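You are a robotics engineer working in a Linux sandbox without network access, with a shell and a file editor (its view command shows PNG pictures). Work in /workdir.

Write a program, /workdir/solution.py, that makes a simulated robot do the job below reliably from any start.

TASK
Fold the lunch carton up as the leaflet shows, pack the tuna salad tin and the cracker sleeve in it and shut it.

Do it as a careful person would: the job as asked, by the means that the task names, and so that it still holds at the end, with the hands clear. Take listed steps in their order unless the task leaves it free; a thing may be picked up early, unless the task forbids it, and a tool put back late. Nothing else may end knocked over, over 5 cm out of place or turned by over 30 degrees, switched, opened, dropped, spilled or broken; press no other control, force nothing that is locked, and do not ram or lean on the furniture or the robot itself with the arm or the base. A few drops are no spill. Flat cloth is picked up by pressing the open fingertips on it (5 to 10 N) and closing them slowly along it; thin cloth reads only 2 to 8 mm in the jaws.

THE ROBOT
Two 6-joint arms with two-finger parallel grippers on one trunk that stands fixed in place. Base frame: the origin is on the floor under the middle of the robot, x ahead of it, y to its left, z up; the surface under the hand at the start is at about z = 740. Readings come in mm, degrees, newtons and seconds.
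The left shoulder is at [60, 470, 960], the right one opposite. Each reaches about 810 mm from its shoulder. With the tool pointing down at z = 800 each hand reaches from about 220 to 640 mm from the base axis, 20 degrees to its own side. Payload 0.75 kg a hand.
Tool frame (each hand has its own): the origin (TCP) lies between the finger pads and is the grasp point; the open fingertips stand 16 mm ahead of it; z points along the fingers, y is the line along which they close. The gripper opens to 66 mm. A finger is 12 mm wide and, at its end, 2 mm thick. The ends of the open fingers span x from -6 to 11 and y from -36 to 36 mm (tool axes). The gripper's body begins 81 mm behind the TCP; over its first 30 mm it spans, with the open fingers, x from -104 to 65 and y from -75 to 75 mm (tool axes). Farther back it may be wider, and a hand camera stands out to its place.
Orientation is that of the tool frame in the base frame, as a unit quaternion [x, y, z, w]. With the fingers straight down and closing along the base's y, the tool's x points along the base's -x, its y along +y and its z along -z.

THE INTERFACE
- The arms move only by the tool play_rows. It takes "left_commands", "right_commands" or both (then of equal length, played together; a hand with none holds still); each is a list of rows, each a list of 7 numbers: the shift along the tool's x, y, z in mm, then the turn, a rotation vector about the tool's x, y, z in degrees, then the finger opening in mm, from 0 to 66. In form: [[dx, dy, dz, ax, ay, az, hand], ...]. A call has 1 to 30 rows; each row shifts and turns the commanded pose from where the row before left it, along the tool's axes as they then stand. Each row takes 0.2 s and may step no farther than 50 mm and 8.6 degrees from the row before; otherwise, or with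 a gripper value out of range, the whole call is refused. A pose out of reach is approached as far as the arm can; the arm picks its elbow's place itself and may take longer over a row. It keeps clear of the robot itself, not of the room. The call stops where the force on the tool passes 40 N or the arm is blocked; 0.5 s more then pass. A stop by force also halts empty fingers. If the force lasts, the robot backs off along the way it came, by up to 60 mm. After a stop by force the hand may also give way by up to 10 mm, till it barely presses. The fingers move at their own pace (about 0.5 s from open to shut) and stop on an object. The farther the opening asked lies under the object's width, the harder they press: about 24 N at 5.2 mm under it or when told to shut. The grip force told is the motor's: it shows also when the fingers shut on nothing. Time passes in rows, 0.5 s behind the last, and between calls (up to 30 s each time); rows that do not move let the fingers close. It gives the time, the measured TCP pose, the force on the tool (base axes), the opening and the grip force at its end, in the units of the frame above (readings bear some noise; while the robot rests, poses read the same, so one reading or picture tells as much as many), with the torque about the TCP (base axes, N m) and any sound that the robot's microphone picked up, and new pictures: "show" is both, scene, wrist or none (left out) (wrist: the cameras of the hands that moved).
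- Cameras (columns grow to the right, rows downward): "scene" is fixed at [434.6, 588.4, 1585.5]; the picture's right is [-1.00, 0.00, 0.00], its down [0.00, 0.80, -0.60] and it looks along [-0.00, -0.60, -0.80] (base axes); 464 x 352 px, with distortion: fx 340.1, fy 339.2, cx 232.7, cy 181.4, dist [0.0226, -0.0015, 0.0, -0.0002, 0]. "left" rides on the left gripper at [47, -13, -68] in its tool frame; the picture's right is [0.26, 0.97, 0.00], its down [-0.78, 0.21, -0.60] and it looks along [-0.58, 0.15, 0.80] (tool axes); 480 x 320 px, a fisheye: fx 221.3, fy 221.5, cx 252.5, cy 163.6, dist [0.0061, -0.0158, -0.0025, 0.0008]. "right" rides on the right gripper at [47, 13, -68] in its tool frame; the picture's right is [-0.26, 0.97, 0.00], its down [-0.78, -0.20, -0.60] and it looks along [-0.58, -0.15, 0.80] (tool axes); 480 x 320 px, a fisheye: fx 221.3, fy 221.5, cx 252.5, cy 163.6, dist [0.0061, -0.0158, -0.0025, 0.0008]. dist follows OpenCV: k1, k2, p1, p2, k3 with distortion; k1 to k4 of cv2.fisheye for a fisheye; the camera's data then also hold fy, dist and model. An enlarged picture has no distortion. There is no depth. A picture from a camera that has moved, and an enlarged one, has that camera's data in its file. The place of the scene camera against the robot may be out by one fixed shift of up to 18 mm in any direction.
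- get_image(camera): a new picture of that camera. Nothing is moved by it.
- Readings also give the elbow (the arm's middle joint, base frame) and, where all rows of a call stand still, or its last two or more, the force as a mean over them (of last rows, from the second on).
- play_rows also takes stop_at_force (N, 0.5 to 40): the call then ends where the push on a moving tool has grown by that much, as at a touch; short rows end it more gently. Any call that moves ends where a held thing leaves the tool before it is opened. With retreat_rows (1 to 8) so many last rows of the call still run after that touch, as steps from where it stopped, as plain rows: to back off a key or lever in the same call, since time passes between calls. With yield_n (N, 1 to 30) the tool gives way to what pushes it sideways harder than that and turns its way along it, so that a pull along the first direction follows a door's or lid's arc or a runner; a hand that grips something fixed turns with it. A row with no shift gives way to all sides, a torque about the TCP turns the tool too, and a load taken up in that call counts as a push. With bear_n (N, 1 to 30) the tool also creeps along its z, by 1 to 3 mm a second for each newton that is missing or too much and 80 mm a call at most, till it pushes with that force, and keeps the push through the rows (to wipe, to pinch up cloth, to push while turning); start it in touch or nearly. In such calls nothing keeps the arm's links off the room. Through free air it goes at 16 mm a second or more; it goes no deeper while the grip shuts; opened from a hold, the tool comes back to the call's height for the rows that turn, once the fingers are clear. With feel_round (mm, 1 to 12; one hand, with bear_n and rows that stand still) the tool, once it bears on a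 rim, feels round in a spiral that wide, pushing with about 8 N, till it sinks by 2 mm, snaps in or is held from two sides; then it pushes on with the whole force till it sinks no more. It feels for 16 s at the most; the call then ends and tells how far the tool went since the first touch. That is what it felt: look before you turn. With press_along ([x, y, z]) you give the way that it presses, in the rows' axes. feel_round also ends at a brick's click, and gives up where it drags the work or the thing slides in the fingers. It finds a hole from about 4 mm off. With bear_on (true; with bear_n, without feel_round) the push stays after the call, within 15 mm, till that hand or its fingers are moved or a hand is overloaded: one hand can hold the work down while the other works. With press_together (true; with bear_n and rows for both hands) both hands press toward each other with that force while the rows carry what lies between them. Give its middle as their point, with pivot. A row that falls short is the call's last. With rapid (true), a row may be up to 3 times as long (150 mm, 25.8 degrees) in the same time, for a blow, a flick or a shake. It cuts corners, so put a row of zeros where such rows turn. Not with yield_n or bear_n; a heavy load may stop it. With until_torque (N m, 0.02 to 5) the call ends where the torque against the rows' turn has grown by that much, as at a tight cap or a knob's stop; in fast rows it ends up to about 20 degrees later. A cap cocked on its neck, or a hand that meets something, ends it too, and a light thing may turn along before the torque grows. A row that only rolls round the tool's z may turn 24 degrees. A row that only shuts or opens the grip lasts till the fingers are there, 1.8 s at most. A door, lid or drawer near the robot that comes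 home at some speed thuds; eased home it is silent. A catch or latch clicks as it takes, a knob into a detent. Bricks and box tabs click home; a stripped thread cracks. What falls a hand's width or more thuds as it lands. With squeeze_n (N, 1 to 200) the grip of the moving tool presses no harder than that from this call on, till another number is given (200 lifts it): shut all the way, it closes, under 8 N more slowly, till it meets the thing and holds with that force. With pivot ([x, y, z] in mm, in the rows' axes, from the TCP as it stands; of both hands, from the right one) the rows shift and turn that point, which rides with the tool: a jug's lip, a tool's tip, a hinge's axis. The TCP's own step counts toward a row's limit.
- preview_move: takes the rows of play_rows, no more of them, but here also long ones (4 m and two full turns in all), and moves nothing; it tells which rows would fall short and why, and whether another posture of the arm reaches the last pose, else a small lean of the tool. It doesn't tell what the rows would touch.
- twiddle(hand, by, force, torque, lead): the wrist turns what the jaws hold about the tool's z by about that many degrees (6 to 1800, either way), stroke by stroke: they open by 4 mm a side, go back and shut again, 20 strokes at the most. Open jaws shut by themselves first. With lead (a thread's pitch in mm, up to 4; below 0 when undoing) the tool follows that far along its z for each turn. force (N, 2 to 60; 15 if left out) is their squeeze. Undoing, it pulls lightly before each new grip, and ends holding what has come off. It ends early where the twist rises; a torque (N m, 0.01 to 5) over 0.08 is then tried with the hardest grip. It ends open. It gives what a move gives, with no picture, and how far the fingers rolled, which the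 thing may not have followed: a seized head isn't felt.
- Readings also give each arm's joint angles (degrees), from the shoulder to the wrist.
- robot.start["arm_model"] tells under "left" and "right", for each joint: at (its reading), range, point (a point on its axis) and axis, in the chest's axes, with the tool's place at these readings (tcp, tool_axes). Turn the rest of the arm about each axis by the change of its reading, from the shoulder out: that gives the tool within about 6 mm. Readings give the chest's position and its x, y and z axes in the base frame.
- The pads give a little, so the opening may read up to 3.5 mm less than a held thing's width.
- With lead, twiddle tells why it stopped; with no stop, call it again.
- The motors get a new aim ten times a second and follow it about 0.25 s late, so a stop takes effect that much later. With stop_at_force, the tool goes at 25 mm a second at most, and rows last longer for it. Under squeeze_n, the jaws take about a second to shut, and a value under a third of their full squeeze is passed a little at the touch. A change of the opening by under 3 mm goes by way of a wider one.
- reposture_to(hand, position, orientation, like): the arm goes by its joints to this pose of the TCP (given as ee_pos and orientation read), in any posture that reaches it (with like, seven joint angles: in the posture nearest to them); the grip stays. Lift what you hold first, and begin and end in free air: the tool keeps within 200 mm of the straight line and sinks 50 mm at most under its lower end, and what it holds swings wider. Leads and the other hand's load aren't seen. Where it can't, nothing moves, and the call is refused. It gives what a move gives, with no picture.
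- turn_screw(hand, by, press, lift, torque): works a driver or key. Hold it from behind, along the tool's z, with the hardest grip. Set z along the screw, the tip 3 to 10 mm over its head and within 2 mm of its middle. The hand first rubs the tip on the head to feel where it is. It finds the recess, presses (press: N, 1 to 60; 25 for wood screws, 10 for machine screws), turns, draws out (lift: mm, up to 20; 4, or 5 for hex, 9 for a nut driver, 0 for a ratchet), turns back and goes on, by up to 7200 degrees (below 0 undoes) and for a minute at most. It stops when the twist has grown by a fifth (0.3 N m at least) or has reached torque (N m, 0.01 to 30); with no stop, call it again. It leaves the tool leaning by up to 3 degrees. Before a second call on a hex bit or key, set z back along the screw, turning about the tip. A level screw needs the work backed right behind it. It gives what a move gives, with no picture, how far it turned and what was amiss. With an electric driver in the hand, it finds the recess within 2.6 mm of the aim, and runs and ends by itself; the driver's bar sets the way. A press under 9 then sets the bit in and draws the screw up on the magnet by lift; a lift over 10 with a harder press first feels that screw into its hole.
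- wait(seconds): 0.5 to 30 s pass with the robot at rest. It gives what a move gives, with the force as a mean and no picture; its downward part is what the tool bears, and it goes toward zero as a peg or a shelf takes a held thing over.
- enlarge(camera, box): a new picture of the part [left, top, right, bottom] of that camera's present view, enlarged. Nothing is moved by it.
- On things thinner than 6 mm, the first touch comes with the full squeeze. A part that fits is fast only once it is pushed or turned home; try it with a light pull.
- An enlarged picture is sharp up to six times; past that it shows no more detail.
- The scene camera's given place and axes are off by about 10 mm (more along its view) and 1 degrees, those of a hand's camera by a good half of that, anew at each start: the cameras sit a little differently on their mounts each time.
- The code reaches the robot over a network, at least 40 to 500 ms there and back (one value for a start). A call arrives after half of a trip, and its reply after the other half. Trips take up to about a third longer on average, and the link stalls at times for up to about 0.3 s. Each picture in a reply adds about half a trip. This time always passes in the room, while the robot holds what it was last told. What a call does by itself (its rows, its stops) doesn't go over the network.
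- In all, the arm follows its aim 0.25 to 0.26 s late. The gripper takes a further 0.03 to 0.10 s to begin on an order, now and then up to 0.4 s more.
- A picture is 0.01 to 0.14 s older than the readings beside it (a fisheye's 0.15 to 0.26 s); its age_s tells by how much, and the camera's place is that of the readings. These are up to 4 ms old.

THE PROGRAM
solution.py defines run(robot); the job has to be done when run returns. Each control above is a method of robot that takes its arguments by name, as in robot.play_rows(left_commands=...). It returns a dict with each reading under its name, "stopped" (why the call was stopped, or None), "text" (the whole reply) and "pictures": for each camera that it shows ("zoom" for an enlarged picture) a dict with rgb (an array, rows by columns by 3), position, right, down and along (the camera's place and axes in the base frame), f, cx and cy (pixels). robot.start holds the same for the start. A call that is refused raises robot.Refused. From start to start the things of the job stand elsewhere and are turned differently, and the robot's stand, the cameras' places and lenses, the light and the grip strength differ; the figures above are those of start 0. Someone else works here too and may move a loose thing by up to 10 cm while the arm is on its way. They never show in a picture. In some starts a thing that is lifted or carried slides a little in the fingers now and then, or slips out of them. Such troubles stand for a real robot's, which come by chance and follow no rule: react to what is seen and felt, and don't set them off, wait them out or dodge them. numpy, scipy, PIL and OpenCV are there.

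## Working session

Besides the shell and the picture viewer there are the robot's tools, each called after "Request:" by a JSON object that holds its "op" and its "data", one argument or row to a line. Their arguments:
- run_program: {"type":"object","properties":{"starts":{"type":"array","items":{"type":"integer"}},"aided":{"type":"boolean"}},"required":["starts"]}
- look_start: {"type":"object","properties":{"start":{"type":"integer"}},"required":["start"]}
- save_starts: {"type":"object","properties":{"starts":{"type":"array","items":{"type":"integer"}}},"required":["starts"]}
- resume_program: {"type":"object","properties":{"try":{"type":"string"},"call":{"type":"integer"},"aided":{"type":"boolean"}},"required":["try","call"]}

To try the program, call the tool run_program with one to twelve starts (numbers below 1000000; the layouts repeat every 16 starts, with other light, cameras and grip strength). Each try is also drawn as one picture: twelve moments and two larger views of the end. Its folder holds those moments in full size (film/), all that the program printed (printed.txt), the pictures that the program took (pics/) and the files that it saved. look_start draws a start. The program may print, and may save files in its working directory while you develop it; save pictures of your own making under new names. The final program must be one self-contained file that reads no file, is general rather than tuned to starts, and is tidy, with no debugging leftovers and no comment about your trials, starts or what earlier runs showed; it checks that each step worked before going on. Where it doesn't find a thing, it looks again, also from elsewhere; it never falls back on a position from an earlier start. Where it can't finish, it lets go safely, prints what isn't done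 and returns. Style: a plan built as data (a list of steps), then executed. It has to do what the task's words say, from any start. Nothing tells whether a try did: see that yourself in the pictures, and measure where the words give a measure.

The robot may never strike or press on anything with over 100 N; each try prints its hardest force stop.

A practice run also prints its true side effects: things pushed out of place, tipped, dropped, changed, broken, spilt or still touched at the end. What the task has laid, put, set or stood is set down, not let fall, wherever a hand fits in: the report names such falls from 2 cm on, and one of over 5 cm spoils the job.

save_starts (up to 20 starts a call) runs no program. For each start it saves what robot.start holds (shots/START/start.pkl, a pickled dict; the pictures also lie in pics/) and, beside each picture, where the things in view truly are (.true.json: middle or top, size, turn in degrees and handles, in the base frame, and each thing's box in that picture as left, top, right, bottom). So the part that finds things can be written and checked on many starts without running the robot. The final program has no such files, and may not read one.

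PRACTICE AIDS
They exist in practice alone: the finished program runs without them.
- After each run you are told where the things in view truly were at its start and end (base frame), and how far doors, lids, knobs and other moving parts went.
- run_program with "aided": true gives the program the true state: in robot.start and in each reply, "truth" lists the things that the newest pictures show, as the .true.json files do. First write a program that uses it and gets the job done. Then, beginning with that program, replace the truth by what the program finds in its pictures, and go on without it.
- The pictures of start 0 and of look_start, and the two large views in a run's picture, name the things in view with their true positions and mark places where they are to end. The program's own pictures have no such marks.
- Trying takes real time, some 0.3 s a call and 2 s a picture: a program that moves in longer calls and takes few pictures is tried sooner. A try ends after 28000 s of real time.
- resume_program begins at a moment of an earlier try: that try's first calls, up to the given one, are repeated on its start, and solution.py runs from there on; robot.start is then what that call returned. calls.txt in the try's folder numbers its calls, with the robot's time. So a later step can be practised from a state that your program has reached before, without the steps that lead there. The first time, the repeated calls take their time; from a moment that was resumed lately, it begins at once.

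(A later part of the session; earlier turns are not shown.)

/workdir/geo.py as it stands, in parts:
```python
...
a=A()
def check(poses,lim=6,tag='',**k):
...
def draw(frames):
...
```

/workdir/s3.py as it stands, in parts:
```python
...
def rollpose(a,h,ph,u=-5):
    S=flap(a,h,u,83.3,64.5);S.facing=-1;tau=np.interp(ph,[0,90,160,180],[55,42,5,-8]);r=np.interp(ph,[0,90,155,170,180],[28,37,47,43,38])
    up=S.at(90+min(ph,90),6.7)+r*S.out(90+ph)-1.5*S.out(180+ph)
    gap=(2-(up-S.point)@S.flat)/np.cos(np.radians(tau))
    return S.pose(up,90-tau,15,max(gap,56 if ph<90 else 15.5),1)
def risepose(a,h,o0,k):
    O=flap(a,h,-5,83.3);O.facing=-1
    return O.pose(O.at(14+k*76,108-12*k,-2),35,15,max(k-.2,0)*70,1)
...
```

```bash
cd /workdir && cat src/a_geom.py src/b_carton.py src/d_motion.py
```

```text
import cv2
import numpy as np
from scipy.spatial.transform import Rotation

TABLE = 740.0
HANDS = ("left", "right")
SIGN = {"left": 1, "right": -1}
OTHER = {"left": "right", "right": "left"}
X, Y, Z = np.eye(3)


# ---------------------------------------------------------------- geometry

def turn(axis, degrees):
    """Rotation matrix about a unit axis."""
    return cv2.Rodrigues(np.asarray(axis, float) * np.radians(degrees))[0]


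def rotvec(matrix):
    """Rotation vector of a matrix, in degrees."""
    return Rotation.from_matrix(matrix).as_rotvec(degrees=True)


def unit(vector):
    return vector / (np.linalg.norm(vector, axis=-1, keepdims=True) + 1e-12)


def aim(azimuth, tilt, roll=0.0):
    """Tool axes with the fingers tilted from straight down toward an azimuth."""
    return turn(Z, azimuth) @ turn(Y, 180 - tilt) @ turn(Z, roll)


# -------------------------------------------------------------- kinematics

UPPER_ARM, FOREARM, HAND = np.array([59.55, 0.0, 300.0]), 300.0, 199.7
JOINT_RANGE = np.array([[-175, 175], [-104, 70], [2, 178], [-175, 175], [-105, 126], [-175, 175]])


def shoulder(hand):
    return np.array([60.0, 470.0 * SIGN[hand], 960.0])


def forward(hand, q):
    """TCP, tool axes, and a point and an axis for each joint."""
    base = turn(Z, q[0])
    elbow = shoulder(hand) + base @ turn(Y, q[1]) @ UPPER_ARM
    fore = base @ turn(Y, q[1] + q[2] - 90) @ turn(X, q[3])
    wrist = elbow + FOREARM * fore[:, 0]
    tool = fore @ turn(Y, q[4]) @ turn(X, q[5]) @ turn(Y, 90)
    points = np.array([shoulder(hand), shoulder(hand), elbow, wrist, wrist, wrist])
    axes = np.array([Z, base[:, 1], base[:, 1], fore[:, 0], fore[:, 1], tool[:, 2]])
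    return wrist + HAND * tool[:, 2], tool, points, axes


def inverse(hand, tcp, tool, forearm_roll=0.0):
    """Joint angles with the forearm rolled near the given angle, or None if out of reach.

    Where the wrist is almost straight, the tool points a little astray rather than the forearm swinging round.
    """
    d = tcp - HAND * tool[:, 2] - shoulder(hand)
    upper, far = np.linalg.norm(UPPER_ARM), np.linalg.norm(d)
    if far > upper + FOREARM - 2:
        return None
    rise = np.arcsin(d[2] / far)
    at_shoulder = np.arccos((upper ** 2 + far ** 2 - FOREARM ** 2) / (2 * upper * far))
    at_wrist = np.arccos((FOREARM ** 2 + far ** 2 - upper ** 2) / (2 * FOREARM * far))
    swing = np.degrees(np.arctan2(d[1], d[0]))
    lift = np.degrees(np.arctan2(UPPER_ARM[2], UPPER_ARM[0]) - rise - at_shoulder)
    dip = np.degrees(at_wrist - rise)
    m = (turn(Z, swing) @ turn(Y, dip)).T @ tool @ turn(Y, -90)
    rolls = np.radians(forearm_roll + np.arange(-100, 100, 0.2))
    astray = m[1, 0] * np.cos(rolls) + m[2, 0] * np.sin(rolls)
    roll = np.degrees(rolls[np.argmin(astray ** 2 + (rolls - np.radians(forearm_roll)) ** 2 / 120)])
    m = turn(X, -roll) @ m
    bend = np.degrees(np.arctan2(-m[2, 0], m[0, 0]))
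    m = turn(Y, -bend) @ m
    return np.array([swing, lift, dip + 90 - lift, roll, bend, np.degrees(np.arctan2(m[2, 1], m[2, 2]))])


def joints_of(reply, hand):
    """The read joint angles, counted the same way round for both arms."""
    q = np.array(reply[hand + "_joint angles"], float)[[0, 1, 3, 4, 5, 6]]
    q[[0, 3, 5]] *= -SIGN[hand]
    return q


def pose_of(reply, hand):
    return (np.array(reply[hand + "_ee_pos"], float),
            Rotation.from_quat(reply[hand + "_orientation"]).as_matrix())


# ------------------------------------------------------------ carton model
# Carton frame: u toward the lid, v to the left, z up from the table, origin under the floor's middle.

HALF_CARD = 1.45
WALL_U, SIDE_V, EAR_V, WING_V, WALL_HEIGHT = 48.9, 83.3, 80.0, 72.0, 63.5


def carton_panels():
    """For each panel: parent, a point of its crease, the crease's axis and its flat outline."""
    def both_sides(half):
        return half + [(u, -v) for u, v in reversed(half)]

    panels = {
        "floor": (None, (0, 0), Y, both_sides([(-48.9, 83.3), (48.9, 83.3)])),
        "front": ("floor", (-48.9, 0), Y, both_sides(
            [(-101, 3), (-105.5, 9), (-111.1, 10.5), (-111.1, 80), (-48.9, 80)])),
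        "back": ("floor", (48.9, 0), -Y, both_sides([(48.9, 80), (112.4, 80)])),
        "lid": ("back", (112.4, 0), -Y, both_sides([(112.4, 72), (206.4, 72)])),
        "tuck": ("lid", (206.4, 0), -Y, both_sides(
            [(206.4, 67.5), (241, 67.4), (249.2, 65.7), (256.1, 61.1), (261, 54.3), (263.1, 46)])),
    }
    ear = [(52.3, 80), (52.5, 120), (56, 124.1), (94, 124.1), (108.4, 99), (109.8, 80)]
    for side, s in SIGN.items():
        flaps = {
            "front ear": ("front", 80, [(-u, v) for u, v in ear]),
            "back ear": ("back", 80, ear),
            "outer": ("floor", 83.3, [(-48.9, 83.3), (-49.6, 88), (-50.2, 146.4),
                                      (50.2, 146.4), (49.6, 88), (48.9, 83.3)]),
            "top": (side + " outer", 146.4, [(-46, 146.4), (-46, 153.1), (46, 153.1), (46, 146.4)]),
            "inner": (side + " top", 153.1, [(-46, 153.1), (-43.5, 212.3), (-11, 212.3), (-9, 215),
                                             (9, 215), (11, 212.3), (43.5, 212.3), (46, 153.1)]),
            "wing": ("lid", 72, [(115, 72), (117, 84), (123.7, 97), (137, 112.1),
                                 (154.5, 125.2), (181, 125.2), (200, 72)]),
        }
        for name, (parent, crease, outline) in flaps.items():
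            panels[side + " " + name] = (parent, (0, s * crease), s * X, [(u, s * v) for u, v in outline])
    return panels


PANELS = carton_panels()
NAMES = list(PANELS)
PARENT = [NAMES.index(p[0]) if p[0] else -1 for p in PANELS.values()]
CREASE_POINT = np.array([[*p[1], HALF_CARD] for p in PANELS.values()])
CREASE_AXIS = np.array([p[2] for p in PANELS.values()])


def blank_cells(flat):
    """Row and column of flat points in the half-millimetre map of the blank."""
    cell = np.clip(np.rint((np.asarray(flat)[..., :2] + [150, 250]) * 2), 0, 999).astype(np.int32)
    return cell[..., 1], cell[..., 0]


def blank_map():
    """Map of the flat blank that holds each panel's number plus one."""
    labels = np.zeros((1000, 1000), np.uint8)
    for k, panel in enumerate(PANELS.values()):
        cv2.fillPoly(labels, [np.stack(blank_cells(panel[3])[::-1], 1)], k + 1)
    return labels


def carried_by():
    """Entry [k, j] tells whether folding crease j moves panel k."""
    table = np.eye(len(NAMES))
    for k, parent in enumerate(PARENT[1:], 1):
        table[k] += table[parent]
    return table


BLANK = blank_map()
CARRIED = carried_by()


def edge_samples():
    """Points along the panels' outlines: panel, flat place, tangent, outward normal, neighbour."""
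    lines = []
    for k, panel in enumerate(PANELS.values()):
        outline = np.array(panel[3], np.float32)
        if cv2.contourArea(outline, True) < 0:
            outline = outline[::-1]
        lines += [(k, a, b, False) for a, b in zip(outline, np.roll(outline, -1, 0))]
    for s in (1, -1):
        lines += [(0, s * np.array([10.5, 74.3]), s * np.array([-10.5, 74.3]), True),
                  (0, s * np.array([-10.5, 79.1]), s * np.array([10.5, 79.1]), True)]
    samples = []
    for k, a, b, slot in lines:
        length, along = np.linalg.norm(b - a), unit(b - a)
        out = np.array([along[1], -along[0]])
        for s in np.linspace(2.5, length - 2.5, int(length / 4)) if length > 7 else ():
            point = a + s * along
            beside = -1 if slot else int(BLANK[blank_cells(point + 1.1 * out)]) - 1
            samples.append((k, [*point, HALF_CARD], [*along, 0], [*out, 0], beside))
    return [np.array(column) for column in zip(*samples)]


EDGE_PANEL, EDGE_POINT, EDGE_ALONG, EDGE_OUT, EDGE_BESIDE = edge_samples()


def panel_frames(angles, axes=np.eye(3), origin=np.zeros(3)):
    """Rotation and shift that take each panel from the flat blank to its folded place."""
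    folds = Rotation.from_rotvec(CREASE_AXIS * np.radians(angles)[:, None]).as_matrix()
    rotations, shifts = [axes], [origin]
    for k, parent in enumerate(PARENT[1:], 1):
        rotations.append(rotations[parent] @ folds[k])
        shifts.append(shifts[parent] + (rotations[parent] - rotations[k]) @ CREASE_POINT[k])
    return np.array(rotations), np.array(shifts)


def hidden_by_card(points, owners, eye, rotations, shifts):
    """Whether a panel other than its owner lies between each point and the eye."""
    start = (points[None] - shifts[:, None]) @ rotations
    ray = unit(eye - points)[None] @ rotations
    far = (HALF_CARD - start[..., 2]) / np.where(abs(ray[..., 2]) < 1e-6, 1e-6, ray[..., 2])
    panel = np.arange(len(NAMES))[:, None]
    hit = BLANK[blank_cells(start + far[..., None] * ray)] == panel + 1
    return (hit & (far > 1.0) & (panel != owners[None])).any(0)


# ------------------------------------------------------------------ motion

FINGERTIP = np.array([2.0, 0.0, 16.0])
JOINT_LAG = np.array([0.25, 0.65, 0.41, 0.18, 0.05, 0.4])      # degrees that friction holds a joint back
JOINT_SAG = np.array([0.0, 0.17, 0.25, 0.9, 0.45, 0.0])        # degrees per N m of the arm's own weight
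JOINT_STIFFNESS = np.array([1.7, 4.6, 4.1, 1.6, 1.7, 0.18])    # N m per degree
OPEN = 66.0


def sag(hand, q):
    """How far the joints droop under the arm's weight."""
    _, axes, points, joint_axes = forward(hand, q)
    torques = np.cross(joint_axes, points[3] + 47 * axes[:, 2] - points) @ (-9.3 * Z)
    torques[1] += np.cross(joint_axes[1], points[2] - points[1]) @ (-8.9 * Z)
    return JOINT_SAG * torques / 1000


class Trouble(Exception):
    """A step could not be carried out."""


class Pose:
    """Point between the fingertips, tool axes, finger opening and the force to push with."""

    def __init__(self, tip, axes, gap, push=(0, 0, 0)):
        self.tip, self.axes, self.gap, self.push = np.array(tip, float), axes, gap, np.array(push, float)

    def but(self, shift=(0, 0, 0), gap=None, push=(0, 0, 0)):
        return Pose(self.tip + shift, self.axes, self.gap if gap is None else gap, push)

    def back(self, distance, gap=None):
        return self.but(-distance * self.axes[:, 2], gap)


class Arms:
    """Moves the fingertips to true poses, allowing for the arms' errors and their joints' lag."""

    def __init__(self, robot, model):
        self.robot, self.model, self.reply = robot, model, robot.start
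        self.command, self.aimed, self.lead, self.goal = {}, {}, {}, {}
        self.roll = dict.fromkeys(HANDS, 0.0)
        self.gap = {hand: min(OPEN, robot.start[hand + "_finger_gap"]) for hand in HANDS}
        self.heard = ""
        for hand in HANDS:
            self.anchor(hand)

    def joints(self, hand):
        return joints_of(self.reply, hand)

    def pose(self, hand):
        tcp, axes = self.model.tool(hand, self.joints(hand))
        return Pose(tcp + axes @ FINGERTIP, axes, self.reply[hand + "_finger_gap"])

    def force(self, hand):
        return np.array(self.reply[hand + "_contact_force"], float)

    def resync(self, hand):
        q = self.joints(hand)
        self.command[hand] = forward(hand, q - sag(hand, q))[:2]
        self.aimed[hand], self.lead[hand] = q, np.zeros(6)
        self.goal[hand] = self.pose(hand).but(gap=self.gap[hand])

    def anchor(self, hand):
        """In free air: commands the present pose outright, so that later rows count from a known one."""
        self.resync(hand)
        self.command[hand] = pose_of(self.reply, hand)
        self.reply = self.robot.reposture_to(
            hand=hand, position=list(self.reply[hand + "_ee_pos"]),
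            orientation=list(self.reply[hand + "_orientation"]), like=list(self.reply[hand + "_joint angles"]))

    def joints_for(self, hand, pose, roll):
        q = self.model.joints_for(hand, pose.tip - pose.axes @ FINGERTIP, pose.axes, roll)
        return None if q is None or (q < JOINT_RANGE[:, 0]).any() or (q > JOINT_RANGE[:, 1]).any() else q

    def solve(self, hand, pose):
        q = self.joints_for(hand, pose, self.roll[hand])
        if q is None:
            raise Trouble(f"the {hand} hand can't reach {pose.tip.round()}")
        return q

    def choose_wrist(self, hand, poses):
        """Sets the forearm's roll about which the wrist runs most calmly through these poses."""
        options = []
        for roll in range(-150, 151, 15):
            track = [self.joints_for(hand, pose, roll) for pose in poses]
            if all(q is not None for q in track):
                track = np.array(track)
                strain = np.maximum(abs(track[:, [3, 5]]) - 130, 0).max()
                swing = abs(np.diff(track[:, 3])).sum() + abs(track[:, 3] - roll).max()
                options.append((abs(track[0] - self.aimed[hand]).max() / 2 + 2 * swing + 4 * strain, roll))
        if not options:
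            raise Trouble(f"the {hand} hand can't work at {poses[-1].tip.round()}")
        self.roll[hand] = min(options)[1]

    def row(self, hand, q, pose):
        """The row that commands these joint angles, plus what it takes to push as the pose asks."""
        tcp, axes, points, joint_axes = forward(hand, q)
        torques = np.cross(joint_axes, tcp + axes @ FINGERTIP - points) @ pose.push / 1000
        tcp, axes = forward(hand, q + self.lead[hand] - sag(hand, q) + torques / JOINT_STIFFNESS)[:2]
        last_tcp, last_axes = self.command[hand]
        self.command[hand], self.aimed[hand] = (tcp, axes), q
        self.goal[hand], self.gap[hand] = pose, pose.gap
        return [float(x) for x in (*((tcp - last_tcp) @ last_axes), *rotvec(last_axes.T @ axes), pose.gap)]

    def row_count(self, hand, end, step):
        swing = abs(self.solve(hand, end) - self.aimed[hand]).max()
        turned = np.linalg.norm(rotvec(self.goal[hand].axes.T @ end.axes))
        far = np.linalg.norm(end.tip - self.goal[hand].tip)
        return int(max(far / step, turned / 7, swing / 7)) + 1

    def rows_to(self, hand, end, count):
        """Rows that take the tip along a straight line while the joints turn evenly."""
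        start, first, last = self.goal[hand], self.aimed[hand], self.solve(hand, end)
        rows = []
        for s in np.arange(1, count + 1) / count:
            tip, q = start.tip + s * (end.tip - start.tip), first + s * (last - first)
            for _ in range(4):
                tcp, axes = self.model.tool(hand, q)
                points, joint_axes = forward(hand, q)[2:]
                levers = np.cross(joint_axes[:3], tip - points[:3]).T
                q[:3] += np.degrees(np.linalg.solve(levers, tip - tcp - axes @ FINGERTIP))
            pose = Pose(tip, axes, end.gap, start.push + s * (end.push - start.push))
            self.lead[hand] = np.clip(self.lead[hand] + 4 * (q - self.aimed[hand]), -JOINT_LAG, JOINT_LAG)
            rows.append(self.row(hand, q, pose))
        return rows

    def play(self, rows, **options):
        """Plays rows for one hand or both; tells whether they ran to their end."""
        for first in range(0, len(next(iter(rows.values()))), 30):
            part = {hand + "_commands": rows[hand][first:first + 30] for hand in rows}
            size = np.array(list(part.values()))
            rapid = (np.linalg.norm(size[..., :3], axis=-1).max() > 49
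                     or np.linalg.norm(size[..., 3:6], axis=-1).max() > 8.5)
            self.reply = self.robot.play_rows(**part, **options, **({"rapid": True} if rapid else {}))
            self.heard += self.reply["text"]
            if self.reply["stopped"] or "out of reach" in self.reply["text"]:
                for hand in HANDS:
                    self.resync(hand)
                return False
        return True

    def move(self, paths, step=35.0, **options):
        """Moves hands through their poses, the n-th poses of both together, by step mm a row."""
        rows = {hand: [] for hand in paths}
        for n in range(max(map(len, paths.values()))):
            ends = {hand: path[min(n, len(path) - 1)] for hand, path in paths.items()}
            count = max(self.row_count(hand, end, step) for hand, end in ends.items())
            for hand, end in ends.items():
                rows[hand] += self.rows_to(hand, end, count)
        if not self.play(rows, **options):
            return False
        for hand in paths:
            if abs(self.joints(hand)[3] - self.aimed[hand][3]) > 45:
                print("BRANCH", hand, self.joints(hand), self.aimed[hand])
        return True

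    def go(self, hand, *poses, **options):
        return self.move({hand: poses}, **options)

    def miss(self, hand):
        return self.pose(hand).tip - self.goal[hand].tip

    def settle(self, hand, within=1.0, tries=3):
        """Nudges a free hand on until it reads at its goal."""
        for _ in range(tries):
            if np.linalg.norm(self.miss(hand)) < within:
                break
            error = self.aimed[hand] - self.joints(hand)
            onward = np.sign(error) == np.sign(self.lead[hand])
            turning = ~onward & (abs(error) > 0.12)
            self.lead[hand] += error * onward
            self.lead[hand][turning] = (np.sign(error) * JOINT_LAG)[turning]
            self.play({hand: [self.row(hand, self.aimed[hand], self.goal[hand])]})
```

```bash
cd /workdir && cat dev0.py mk0.py dry.py geo.py g1.py e.py
```

```text
np.set_printoptions(precision=1,suppress=True,linewidth=200)
CAL=__CAL__
def proj(c,P):
    d=np.array(P,float)-c['position']; x,y,z=d@c['right'],d@c['down'],d@c['along']
    return c['cx']+c['f']*x/z,c['cy']+c['f']*y/z
SH={'front wall':'F','back wall':'B','lid':'L','tuck flap':'T'}
def short(n):
    n=n.replace('lunch carton ','');return SH.get(n) or ''.join(w[0] for w in n.split())
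class Fixed:
    def __init__(s,st): s.c={h:np.array(CAL[st,h]) for h in HANDS}
    def tool(s,h,q):
        t,R=forward(h,q+s.c[h][:6])[:2];return t+s.c[h][12:],R
    def joints_for(s,h,t,R,r):
        q=inverse(h,t-s.c[h][12:],R,r);return None if q is None else q-s.c[h][:6]
class Dev(Arms):
    def __init__(s,robot,st=0):
        super().__init__(robot,Fixed(st));s.T={};s.ang={};s.note(robot.start)
        if 'scene' not in robot.start.get('pictures',{}): s.note(robot.get_image(camera='scene'))
    def note(s,r):
        if 'scene' in r.get('pictures',{}): s.sc=r['pictures']['scene']
        T={t['name']:t for t in r.get('truth',[])};s.T.update(T)
        for n,t in T.items():
            if 'now' in t: s.ang[short(n)]=t['now']
        M={'front wall':(-48.9,0),'back wall':(48.9,0),'left outer wall':(0,83.3),'right outer wall':(0,-83.3)}
        a=[complex(*v) for k,v in M.items() if 'lunch carton '+k in T];b=[complex(*T['lunch carton '+k]['pivot'][:2]) for k in M if 'lunch carton '+k in T]
        if 'lunch carton' in T:
            t=T['lunch carton'];a+=[30,-30];b+=[complex(*t['centre'][:2])+k*np.exp(1j*np.radians(t['yaw']+90)) for k in (30,-30)]
            if hasattr(s,'yaw') and abs((t['yaw']+90-s.yaw+180)%360-180)>90: b[-2:]=b[-2:][::-1]
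        if len(a)>1:
            a=np.array(a);b=np.array(b);w=((b-b.mean())*(a-a.mean()).conj()).sum();w/=abs(w);o=b.mean()-w*a.mean()
            s.c=np.array([o.real,o.imag,740]);s.yaw=np.degrees(np.angle(w))
        return r
    def W(s,u,v,z): return s.c+turn(Z,s.yaw)@[u,v,z]
    def C(s,p): return (p-s.c)@turn(Z,s.yaw)
    def P(s,p,o,gap=0,f=0,push=(0,0,0)):
        R=turn(Z,s.yaw)@(aim(*o) if np.ndim(o)==1 else o)
        return Pose(s.W(*p)-R[:,1]*f*gap/2,R,gap,turn(Z,s.yaw)@push)
    def play(s,rows,**o):
        ok=super().play(rows,**o)
        extra=[l for l in s.reply['text'].split('\n') if not l.startswith(('time','left_','right_','chest')) and 'joints allow' not in l and 'stops so' not in l]
        if extra: print('  TEXT',extra)
        return ok
    def say(s,h,tag=''):
        print(h[0],tag,'t',s.reply['time'],'at',s.C(s.pose(h).tip),'miss',s.miss(h),'F',s.force(h),'g',s.reply[h+'_finger_gap'])
    def look(s,tag='',at=(20,0,40),w=75):
        x,y=proj(s.sc,s.W(*at));s.tell(s.note(s.robot.enlarge(camera='scene',box=[x-w,y-w*.76,x+w,y+w*.76])),tag)
    def cam(s,h,tag=''): s.tell(s.note(s.robot.get_image(camera=h)),tag)
    def tell(s,r,tag):
        print('  LOOK',tag,s.c[:2],round(s.yaw,1),s.T['lunch carton']['tilt'],' '.join(sorted(f"{short(t['name'])}={t['now']:.0f}" for t in r.get('truth',[]) if 'now' in t and abs(t["now"])>2.5)))
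    def zoom(s,h,at,w=40):
        c=s.note(s.robot.get_image(camera=h))['pictures'][h];k=s.model.c[h];t,R=s.model.tool(h,s.joints(h));t0,R0=pose_of(s.reply,h)
        d=R0@((s.W(*at)-t)@R-k[6:9])+t0-c['position'];x,y,z=d@c['right'],d@c['down'],d@c['along'];r=np.hypot(x,y);th=np.arctan2(r,z)
        x,y=c['cx']+c['f']*th*x/r,c['cy']+c['f']*th*y/r;print('zoom',x,y)
        s.tell(s.note(s.robot.enlarge(camera=h,box=[max(x-w,0),max(y-w*.7,0),min(x+w,479),min(y+w*.7,319)])),'')
import sys
s=open('src/a_geom.py').read()+open('src/d_motion.py').read()+open('dev0.py').read().replace('__CAL__',open('cal.txt').read())+''.join(open(f).read() for f in sys.argv[1:])
open('solution.py','w').write(s)
import sys
exec(open('solution.py').read())
class Fake:
    def __init__(s):
        s.q={h:np.array([-52.5*SIGN[h],19.9,77.7,0,83.6,-52*SIGN[h]]) for h in HANDS};s.c={h:forward(h,s.q[h])[:2] for h in HANDS};s.g={h:66 for h in HANDS};s.t=0;s.start=s.r()
    def r(s):
        d=dict(time=round(s.t),text='',stopped=None,pictures={})
        for h in HANDS:
            q=s.q[h].copy();t,R=forward(h,q)[:2];q[[0,3,5]]*=-SIGN[h]
            d.update({h+'_ee_pos':t,h+'_orientation':Rotation.from_matrix(R).as_quat(),h+'_finger_gap':s.g[h],h+'_contact_force':[0,0,0],h+'_joint angles':np.insert(q,2,0)})
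        return d
    def set(s,h):
        q=inverse(h,*s.c[h],s.q[h][3])
        if q is None: print('FAKE UNREACH',h,s.c[h][0]);return
        if abs(q-s.q[h]).max()>25: print('FAKE JUMP',h,q,s.q[h])
        s.q[h]=q+sag(h,q)
    def reposture_to(s,**k): return s.r()
    wait=get_image=enlarge=reposture_to
    def play_rows(s,**k):
        for h in HANDS:
            for r in k.get(h+'_commands',[]):
                t,R=s.c[h];s.c[h]=t+R@r[:3],R@turn(r[3:6],1);s.g[h]=r[6];s.set(h);s.t+=.2
        return s.r()
c0=eval(sys.argv[1])
def note(s,r):
    if not hasattr(s,'c'): s.c=np.array([*c0[:2],740.]);s.yaw=c0[2];s.ang.update(F=87,B=87,L=0,low=44,row=44);s.T={'tuna salad tin':dict(centre=[433,342,749],size=[82,52],yaw=-69,tilt=0),'cracker sleeve':dict(centre=[360,-313,749],size=[80,48],yaw=-81,tilt=0)}
Dev.note=note;Dev.look=Dev.cam=Dev.say=Dev.zoom=lambda *a,**k:None;Dev.play=Arms.play
_m=Arms.move
def mv(s,paths,**k):
    for h,ps in paths.items():
        Q=np.array([s.aimed[h]]+[s.solve(h,p) for p in ps]);e=max(np.linalg.norm(rotvec(s.model.tool(h,q)[1].T@p.axes)) for q,p in zip(Q[1:],ps))
        f=sys._getframe(1);f=f.f_back if f.f_code.co_name=='go' else f
        if e>1.5 or abs(np.diff(Q[:,3])).max()>40: print(f.f_code.co_name,f.f_lineno,h,'err %.1f'%e,' '.join('%.0f/%.0f/%.0f'%tuple(q[3:]) for q in Q[::len(Q)//5+1]))
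    return _m(s,paths,**k)
Arms.move=mv
f=Fake();run(f);print('ok',f.t)
exec(open('src/a_geom.py').read());exec(open('src/b_carton.py').read());exec(open('src/d_motion.py').read())
from scipy.spatial import cKDTree
from scipy.ndimage import distance_transform_edt as edt
np.set_printoptions(precision=1,suppress=True,linewidth=200)
DIST=[edt(BLANK!=k+1)/2 for k in range(len(NAMES))]
def loft(secs,st=2.):
    secs=np.array(secs,float);P=[]
    ds=np.linspace(secs[0,0],secs[-1,0],int((secs[-1,0]-secs[0,0])/st)+1)
    for d in ds:
        x0,x1,y0,y1=[np.interp(d,secs[:,0],secs[:,i]) for i in range(1,5)]
        xs=np.linspace(x0,x1,int((x1-x0)/st)+2);ys=np.linspace(y0,y1,int((y1-y0)/st)+2)
        P+=[(x-2,y,-d) for x in xs for y in ys if x in(x0,x1) or y in(y0,y1) or d in(ds[0],ds[-1])]
    return np.array(P)
FING=loft([(0,-3,7,0,2),(45,-20,15,2.5,22),(55,-27,20,3,27),(65,-32,25,3.7,27),(75,-25,24,4,27),(92,-20,20,4,27)])
RAIL=loft([(92,-26,26,-75,75),(120,-26,26,-75,75)],4);BODY=loft([(120,-30,30,-35,35),(230,-30,30,-35,35)],6)
HOUS=np.r_[loft([(110,-112,-60,-22,22),(155,-112,-60,-22,22)],4),loft([(125,-60,-30,-10,10),(150,-60,-30,-10,10)],4)]
CAM=loft([(84,42,65,-12,12),(112,42,65,-12,12)],4)
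def parts(h,p):
    f=FING+[0,p.gap/2,0];t=f[:,2]>-8
    D={'tip+':f[t],'tip-':f[t]*[1,-1,1],'f+':f[~t],'f-':f[~t]*[1,-1,1],'rail':RAIL,'body':BODY,'hous':HOUS,'cam':CAM-[0,13*SIGN[h],0]}
    return {k:v@p.axes.T+p.tip for k,v in D.items()}
SHORT=dict(F='front',B='back',L='lid',T='tuck',**{s[0]+k:s+' '+n for s in HANDS for k,n in dict(fe='front ear',be='back ear',ow='outer',wt='top',iw='inner',lw='wing').items()})
def angs(**k):
    a=np.zeros(len(NAMES))
    for n,v in k.items(): a[NAMES.index(SHORT[n])]=v
    return a
class A:
    c=np.array([370,0,740.]);yaw=0
    def W(s,u,v,z): return s.c+turn(Z,s.yaw)@[u,v,z]
    def P(s,p,o,gap=0,f=0,push=(0,0,0)):
        R=turn(Z,s.yaw)@(aim(*o) if np.ndim(o)==1 else o)
        return Pose(s.W(*p)-R[:,1]*f*gap/2,R,gap,turn(Z,s.yaw)@push)
a=A()
def check(poses,lim=6,tag='',**k):
    R,S=panel_frames(angs(**k),turn(Z,a.yaw),a.c);out=[];PP={h:parts(h,p) for h,p in poses.items()};inv={v:k for k,v in SHORT.items()}
    for h,p in poses.items():
        q=inverse(h,p.tip-p.axes@FINGERTIP,p.axes);out.append(h[0].upper()+(' UNREACH' if q is None else str(q[2:].round().astype(int).tolist())))
        for n,P in PP[h].items():
            if P[:,2].min()-740<lim: out.append(f'{n}/table {P[:,2].min()-740:.0f}')
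            ds=np.hypot(np.maximum(P[:,0]-150,0),np.maximum(P[:,2]-890,0)).min()
            if ds<45: out.append(f'{n}/stand {ds:.0f}')
            for j in range(len(NAMES)):
                L=(P-S[j])@R[j];d=np.hypot(DIST[j][blank_cells(L)],np.maximum(abs(L[:,2]-1.45)-1.45,0)).min()
                if d<lim and not (abs(R[j][2,2])>.999 and abs(S[j][2]-740)<1): out.append(f'{n}/{inv.get(NAMES[j])} {d:.0f}')
    if len(poses)>1:
        T=cKDTree(np.vstack(list(PP['right'].values())));d,n=min((T.query(P[::3])[0].min(),n) for n,P in PP['left'].items());out.append(f'hands {n} {d:.0f}')
    print(tag,', '.join(out))
def draw(frames):
    rows=[]
    for poses,k in frames:
        R,S=panel_frames(angs(**k),turn(Z,a.yaw),a.c);ims=[]
        for A_,B_ in (((0,-1,0),(0,0,-1)),((1,0,0),(0,0,-1)),((0,-1,0),(-1,0,0))):
            im=np.full((330,460,3),255,np.uint8);M=np.array([A_,B_]).T;o=[230,310 if B_[2] else 200]
            px=lambda P:np.rint((P-a.c)@M*1.1+o).astype(np.int32)
            for h,p in poses.items():
                for P in parts(h,p).values(): cv2.polylines(im,[cv2.convexHull(px(P))],True,(200,0,0) if h=='left' else (0,140,0))
            for j,pn in enumerate(PANELS.values()): cv2.polylines(im,[px(np.c_[np.array(pn[3]),np.full(len(pn[3]),1.45)]@R[j].T+S[j])],True,(0,0,220))
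            ims.append(im)
        rows.append(np.hstack(ims))
    cv2.imwrite('v/m.png',np.vstack(rows))
def track(h,ps):
    for r in (-90,90):
        o=[]
        for p in ps:
            q=inverse(h,p.tip-p.axes@FINGERTIP,p.axes,r)
            if q is None: o.append('X');continue
            r=q[3];o.append('/'.join('%.0f'%x for x in q[3:]))
        print('  ',' '.join(o))
exec(open('geo.py').read());exec(open('s3.py').read())
a.ang=dict(B=88,F=88,L=0);h='left';a.c[0]=385
G=wall(a,'right',-1,30);cl=G.pose(G.at(89,43),89,30,3)
for e in (-1,1):
  H=ear(a,h,e,88);H.facing=-1
  for al in (-30,0,45,90,130,172): check({h:pinchpose(H,al,26,30),'right':cl},tag=al,F=88,B=88,**{'l'+'fb'[e>0]+'e':max(al,-10)})
def run(robot):
    Arms.anchor=Arms.resync
    a=Dev(robot);a.ang.update(F=87,B=84);a.look();h='right';a.gap['right']=0
    lidclamp(a,'left');a.look()
    a.choose_wrist(h,[risepose(a,h,0,0)]+[rollpose(a,h,x) for x in range(0,181,20)])
    for k in (.2,.5,.75,1): a.go(h,risepose(a,h,0,k),step=8);a.say(h,k);a.cam(h)
    for ph in (25,45,70,90,110):
        a.go(h,rollpose(a,h,ph),step=4);a.say(h,ph);a.cam(h);a.look(at=(0,-80,80))
```

```bash
cd /workdir && cat runs/058_start0/printed.txt | cut -c1-220 && ls runs/058_start0/pics | head -50 && ls pics v | head -60
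```

```text
  LOOK  [403.   9.] -7.6 0 lbe=89 lfe=89 liw=106 low=90 lwt=74 rbe=69 rfe=96 row=26
l lidclamp t 441.2 at [ 43.5  41.8 132.6] miss [ 5.4 -0.9  5.9] F [ 7.  -3.5  1.9] g 2.0
  LOOK  [403.3   8.3] -6.6 0 B=85 L=13 lbe=89 liw=106 low=90 lwt=74 rbe=68 riw=4 row=21 rwt=4
r 0.2 t 442.9 at [  -4.9 -174.5   49.5] miss [ 0.3  2.  -1.7] F [-0.9 -2.2 -5.2] g 0.0
  LOOK  [401.9   8.9] -6.6 0 L=15 lbe=89 liw=106 lwt=74 rbe=71 rfe=96 riw=8 row=28 rwt=9
r 0.5 t 444.6 at [  -6.8 -152.    70.3] miss [-1.6  1.9 -1.7] F [-1.2 -1.1 -4.6] g 21.0
  LOOK  [402.1   8. ] -6.9 0 B=86 L=12 low=90 lwt=74 rbe=83 rfe=96 row=53
r 0.75 t 446.3 at [  -6.  -126.6   79.2] miss [-0.8  1.9  0.6] F [-2.4 -4.2  1.1] g 38.9
  LOOK  [402.1   8. ] -6.9 0 B=86 L=12 low=90 lwt=74 rbe=87 rfe=96 row=71
r 1 t 447.9 at [  -5.1 -102.7   68.9] miss [-0.3 -1.3 -5.6] F [-3.6 -6.5  3.8] g 55.7
  LOOK  [402.1   8. ] -6.9 0 B=87 L=11 low=90 lwt=74 rbe=90 rfe=96 riw=-3 rlw=-5 row=90
r 25 t 449.6 at [ -2.3 -92.8  71.1] miss [ 2.  -6.7 -5.8] F [-2.8 -8.7 -3.2] g 55.2
  LOOK  [404.7  12.2] -7.2 0 B=87 L=10 low=90 lwt=74 rbe=90 rfe=96 row=90 rwt=5
  LOOK  [404.7  12.2] -7.2 0 B=87 L=10 low=90 lwt=74 rbe=90 rfe=96 row=90 rwt=5
r 45 t 451.8 at [  3.5 -83.3  72.7] miss [ 7.4 -9.1  0.4] F [-10.2 -17.5  11. ] g 55.4
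  LOOK  [414.9  25.2] -8.3 0 B=87 L=10 low=90 lwt=74 rbe=91 rfe=96 row=90 rwt=8
  LOOK  [414.9  25.2] -8.3 0 B=87 L=10 low=90 lwt=74 rbe=91 rfe=96 row=90 rwt=8
r 70 t 454.5 at [ 13.9 -76.8  64.7] miss [ 17.  -14.5   4.8] F [-12.6 -25.3  18.5] g 56.4
  LOOK  [432.7  45.7] -8.7 0 B=87 L=10 low=90 lwt=74 rbe=104 rfe=110 riw=-9 row=91 rwt=14
  LOOK  [432.7  45.7] -8.7 0 B=87 L=10 low=90 lwt=74 rbe=104 rfe=110 riw=-9 row=91 rwt=14
  TEXT ['stopped in row 6 (right hand): the force on the tool passed its limit at 40 N (the readings are from after the stop); the commanded pose is now the measured one']
r 90 t 456.7 at [ 12.6 -92.1  58.4] miss [0. 0. 0.] F [ 3.  2. -1.] g 59.8
  LOOK  [442.1  54.2] -7.0 0 B=87 L=9 low=90 lwt=74 rbe=90 rfe=98 riw=4 row=90 rwt=10
  LOOK  [442.1  54.2] -7.0 0 B=87 L=9 low=90 lwt=74 rbe=90 rfe=97 riw=4 row=90 rwt=10
r 110 t 460.2 at [ -7.1 -61.4  41.5] miss [-2.   0.7  3.6] F [-4.7 -5.   4.3] g 55.0
  LOOK  [453.  52.] -3.6 0 B=91 F=87 L=7 lwt=73 rbe=89 rfe=96 riw=8 row=89 rwt=96
  LOOK  [453.  52.] -3.6 0 B=91 F=87 L=7 lwt=73 rbe=89 rfe=96 riw=8 row=89 rwt=96
269_scene.json
269_scene.png
270_zoom.json
270_zoom.png
278_zoom.json
278_zoom.png
280_right.json
280_right.png
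282_right.json
282_right.png
284_right.json
284_right.png
286_right.json
286_right.png
289_right.json
289_right.png
290_zoom.json
290_zoom.png
292_right.json
292_right.png
293_zoom.json
293_zoom.png
295_right.json
295_right.png
296_zoom.json
296_zoom.png
298_right.json
298_right.png
299_zoom.json
299_zoom.png
301_right.json
301_right.png
302_zoom.json
302_zoom.png
pics:

v:
all.png
m.png
s0.png
```

```bash
cd /workdir && cat > g1.py <<'E'
exec(open('geo.py').read());exec(open('s3.py').read())
a.ang=dict(B=88,F=88,L=0);h='right';a.c[0]=400
fr=[]
for k in (.5,1):
  p=risepose(a,h,0,k);kk=dict(F=88,B=88,L=8,rfe=90,rbe=90,row=14+76*k);check({h:p},**kk);fr.append(({h:p},kk))
for ph in (0,45,90):
  p=rollpose(a,h,ph);kk=dict(F=88,B=88,L=8,rfe=90,rbe=90,row=90,rwt=ph);check({h:p},**kk);fr.append(({h:p},kk))
draw(fr[1:])
E
python3 g1.py
```

```text
 R[129, -61, -41, -74], tip-/riw 0, f-/riw 0
 R[123, -56, -36, -72], tip-/riw 0, f-/riw 2
 R[122, -56, -36, -71], tip-/riw 0, f-/riw 1
 R[117, -61, -25, -63], tip-/riw 0, f-/riw 6
 R[112, -66, -17, -59], tip+/rfe 3, tip+/row 0, tip-/riw 0, f+/row 5, f-/riw 4
```

View /workdir/v/m.png

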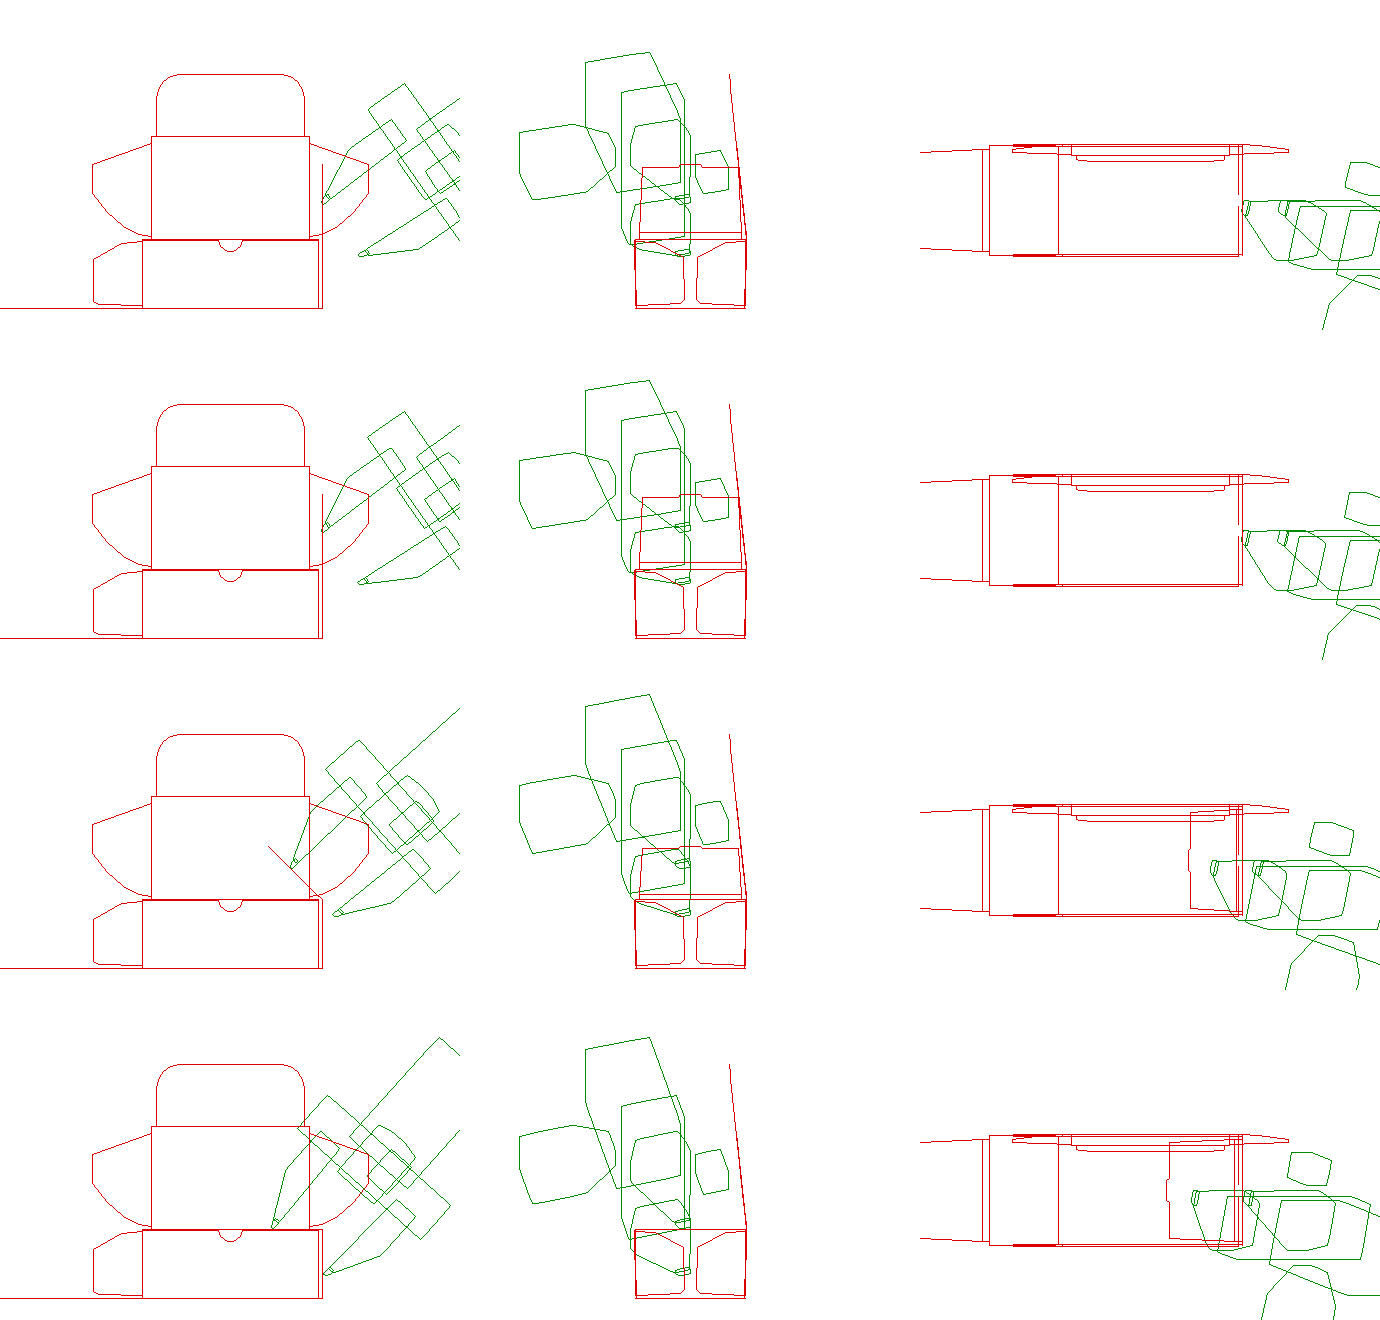

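```bash
cd /workdir; python3 - <<'E'
import json,glob
for s in range(16):
    T={}
    for f in glob.glob(f'shots/{s}/pics/*.true.json'):
        d=json.load(open(f))
        for t in (d if isinstance(d,list) else d['things']): T[t['name']]=t
    o=[]
    for n in ('lunch carton','tuna salad tin','cracker sleeve'):
        t=T.get(n);o.append('%4.0f %4.0f %4.0f'%(*t['centre'][:2],t['yaw']+90) if t else '-')
    print(s,' | '.join(o),[ (n[:6],[round(x) for x in t['centre'][:2]]) for n,t in T.items() if not n.startswith(('lunch c','tuna','crack')) and 'centre' in t])
E
```

```text
0  382   -1   -2 |  433  342   21 |  360 -313    9 []
1  364   51    7 |  411  304  -14 |  437 -295   -9 []
2  345  -27  -28 |  333  303    8 |  445 -318   -3 []
3  340   69   22 |  415  351   27 |  293 -229    8 []
4  354  -33   37 |  357  306  -12 |  389 -297   26 []
5  360  -26   16 |  408  353  -29 |  294 -309   -7 []
6  334   72   19 |  368  303  -14 |  385 -301   -7 []
7  328   26    5 |  354  321   18 |  329 -301   11 []
8  327   14   17 |  432  310  -16 |  308 -285    8 []
9  368   89  -34 |  379  353  -22 |  370 -192  -34 []
10  356   26   26 |  414  329   -4 |  376 -317  -31 []
11  387    8   29 |  414  342  -21 |  336 -301  -27 []
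12  332   22    1 |  349  327  -11 |  406 -263   -4 []
13  369   86  -24 |  366  323   29 |  440 -341   26 []
14  362  -36  -22 |  430  333  -31 |  376 -348  -19 []
15  332   60   22 |  404  354   37 |  383 -319   34 []
```

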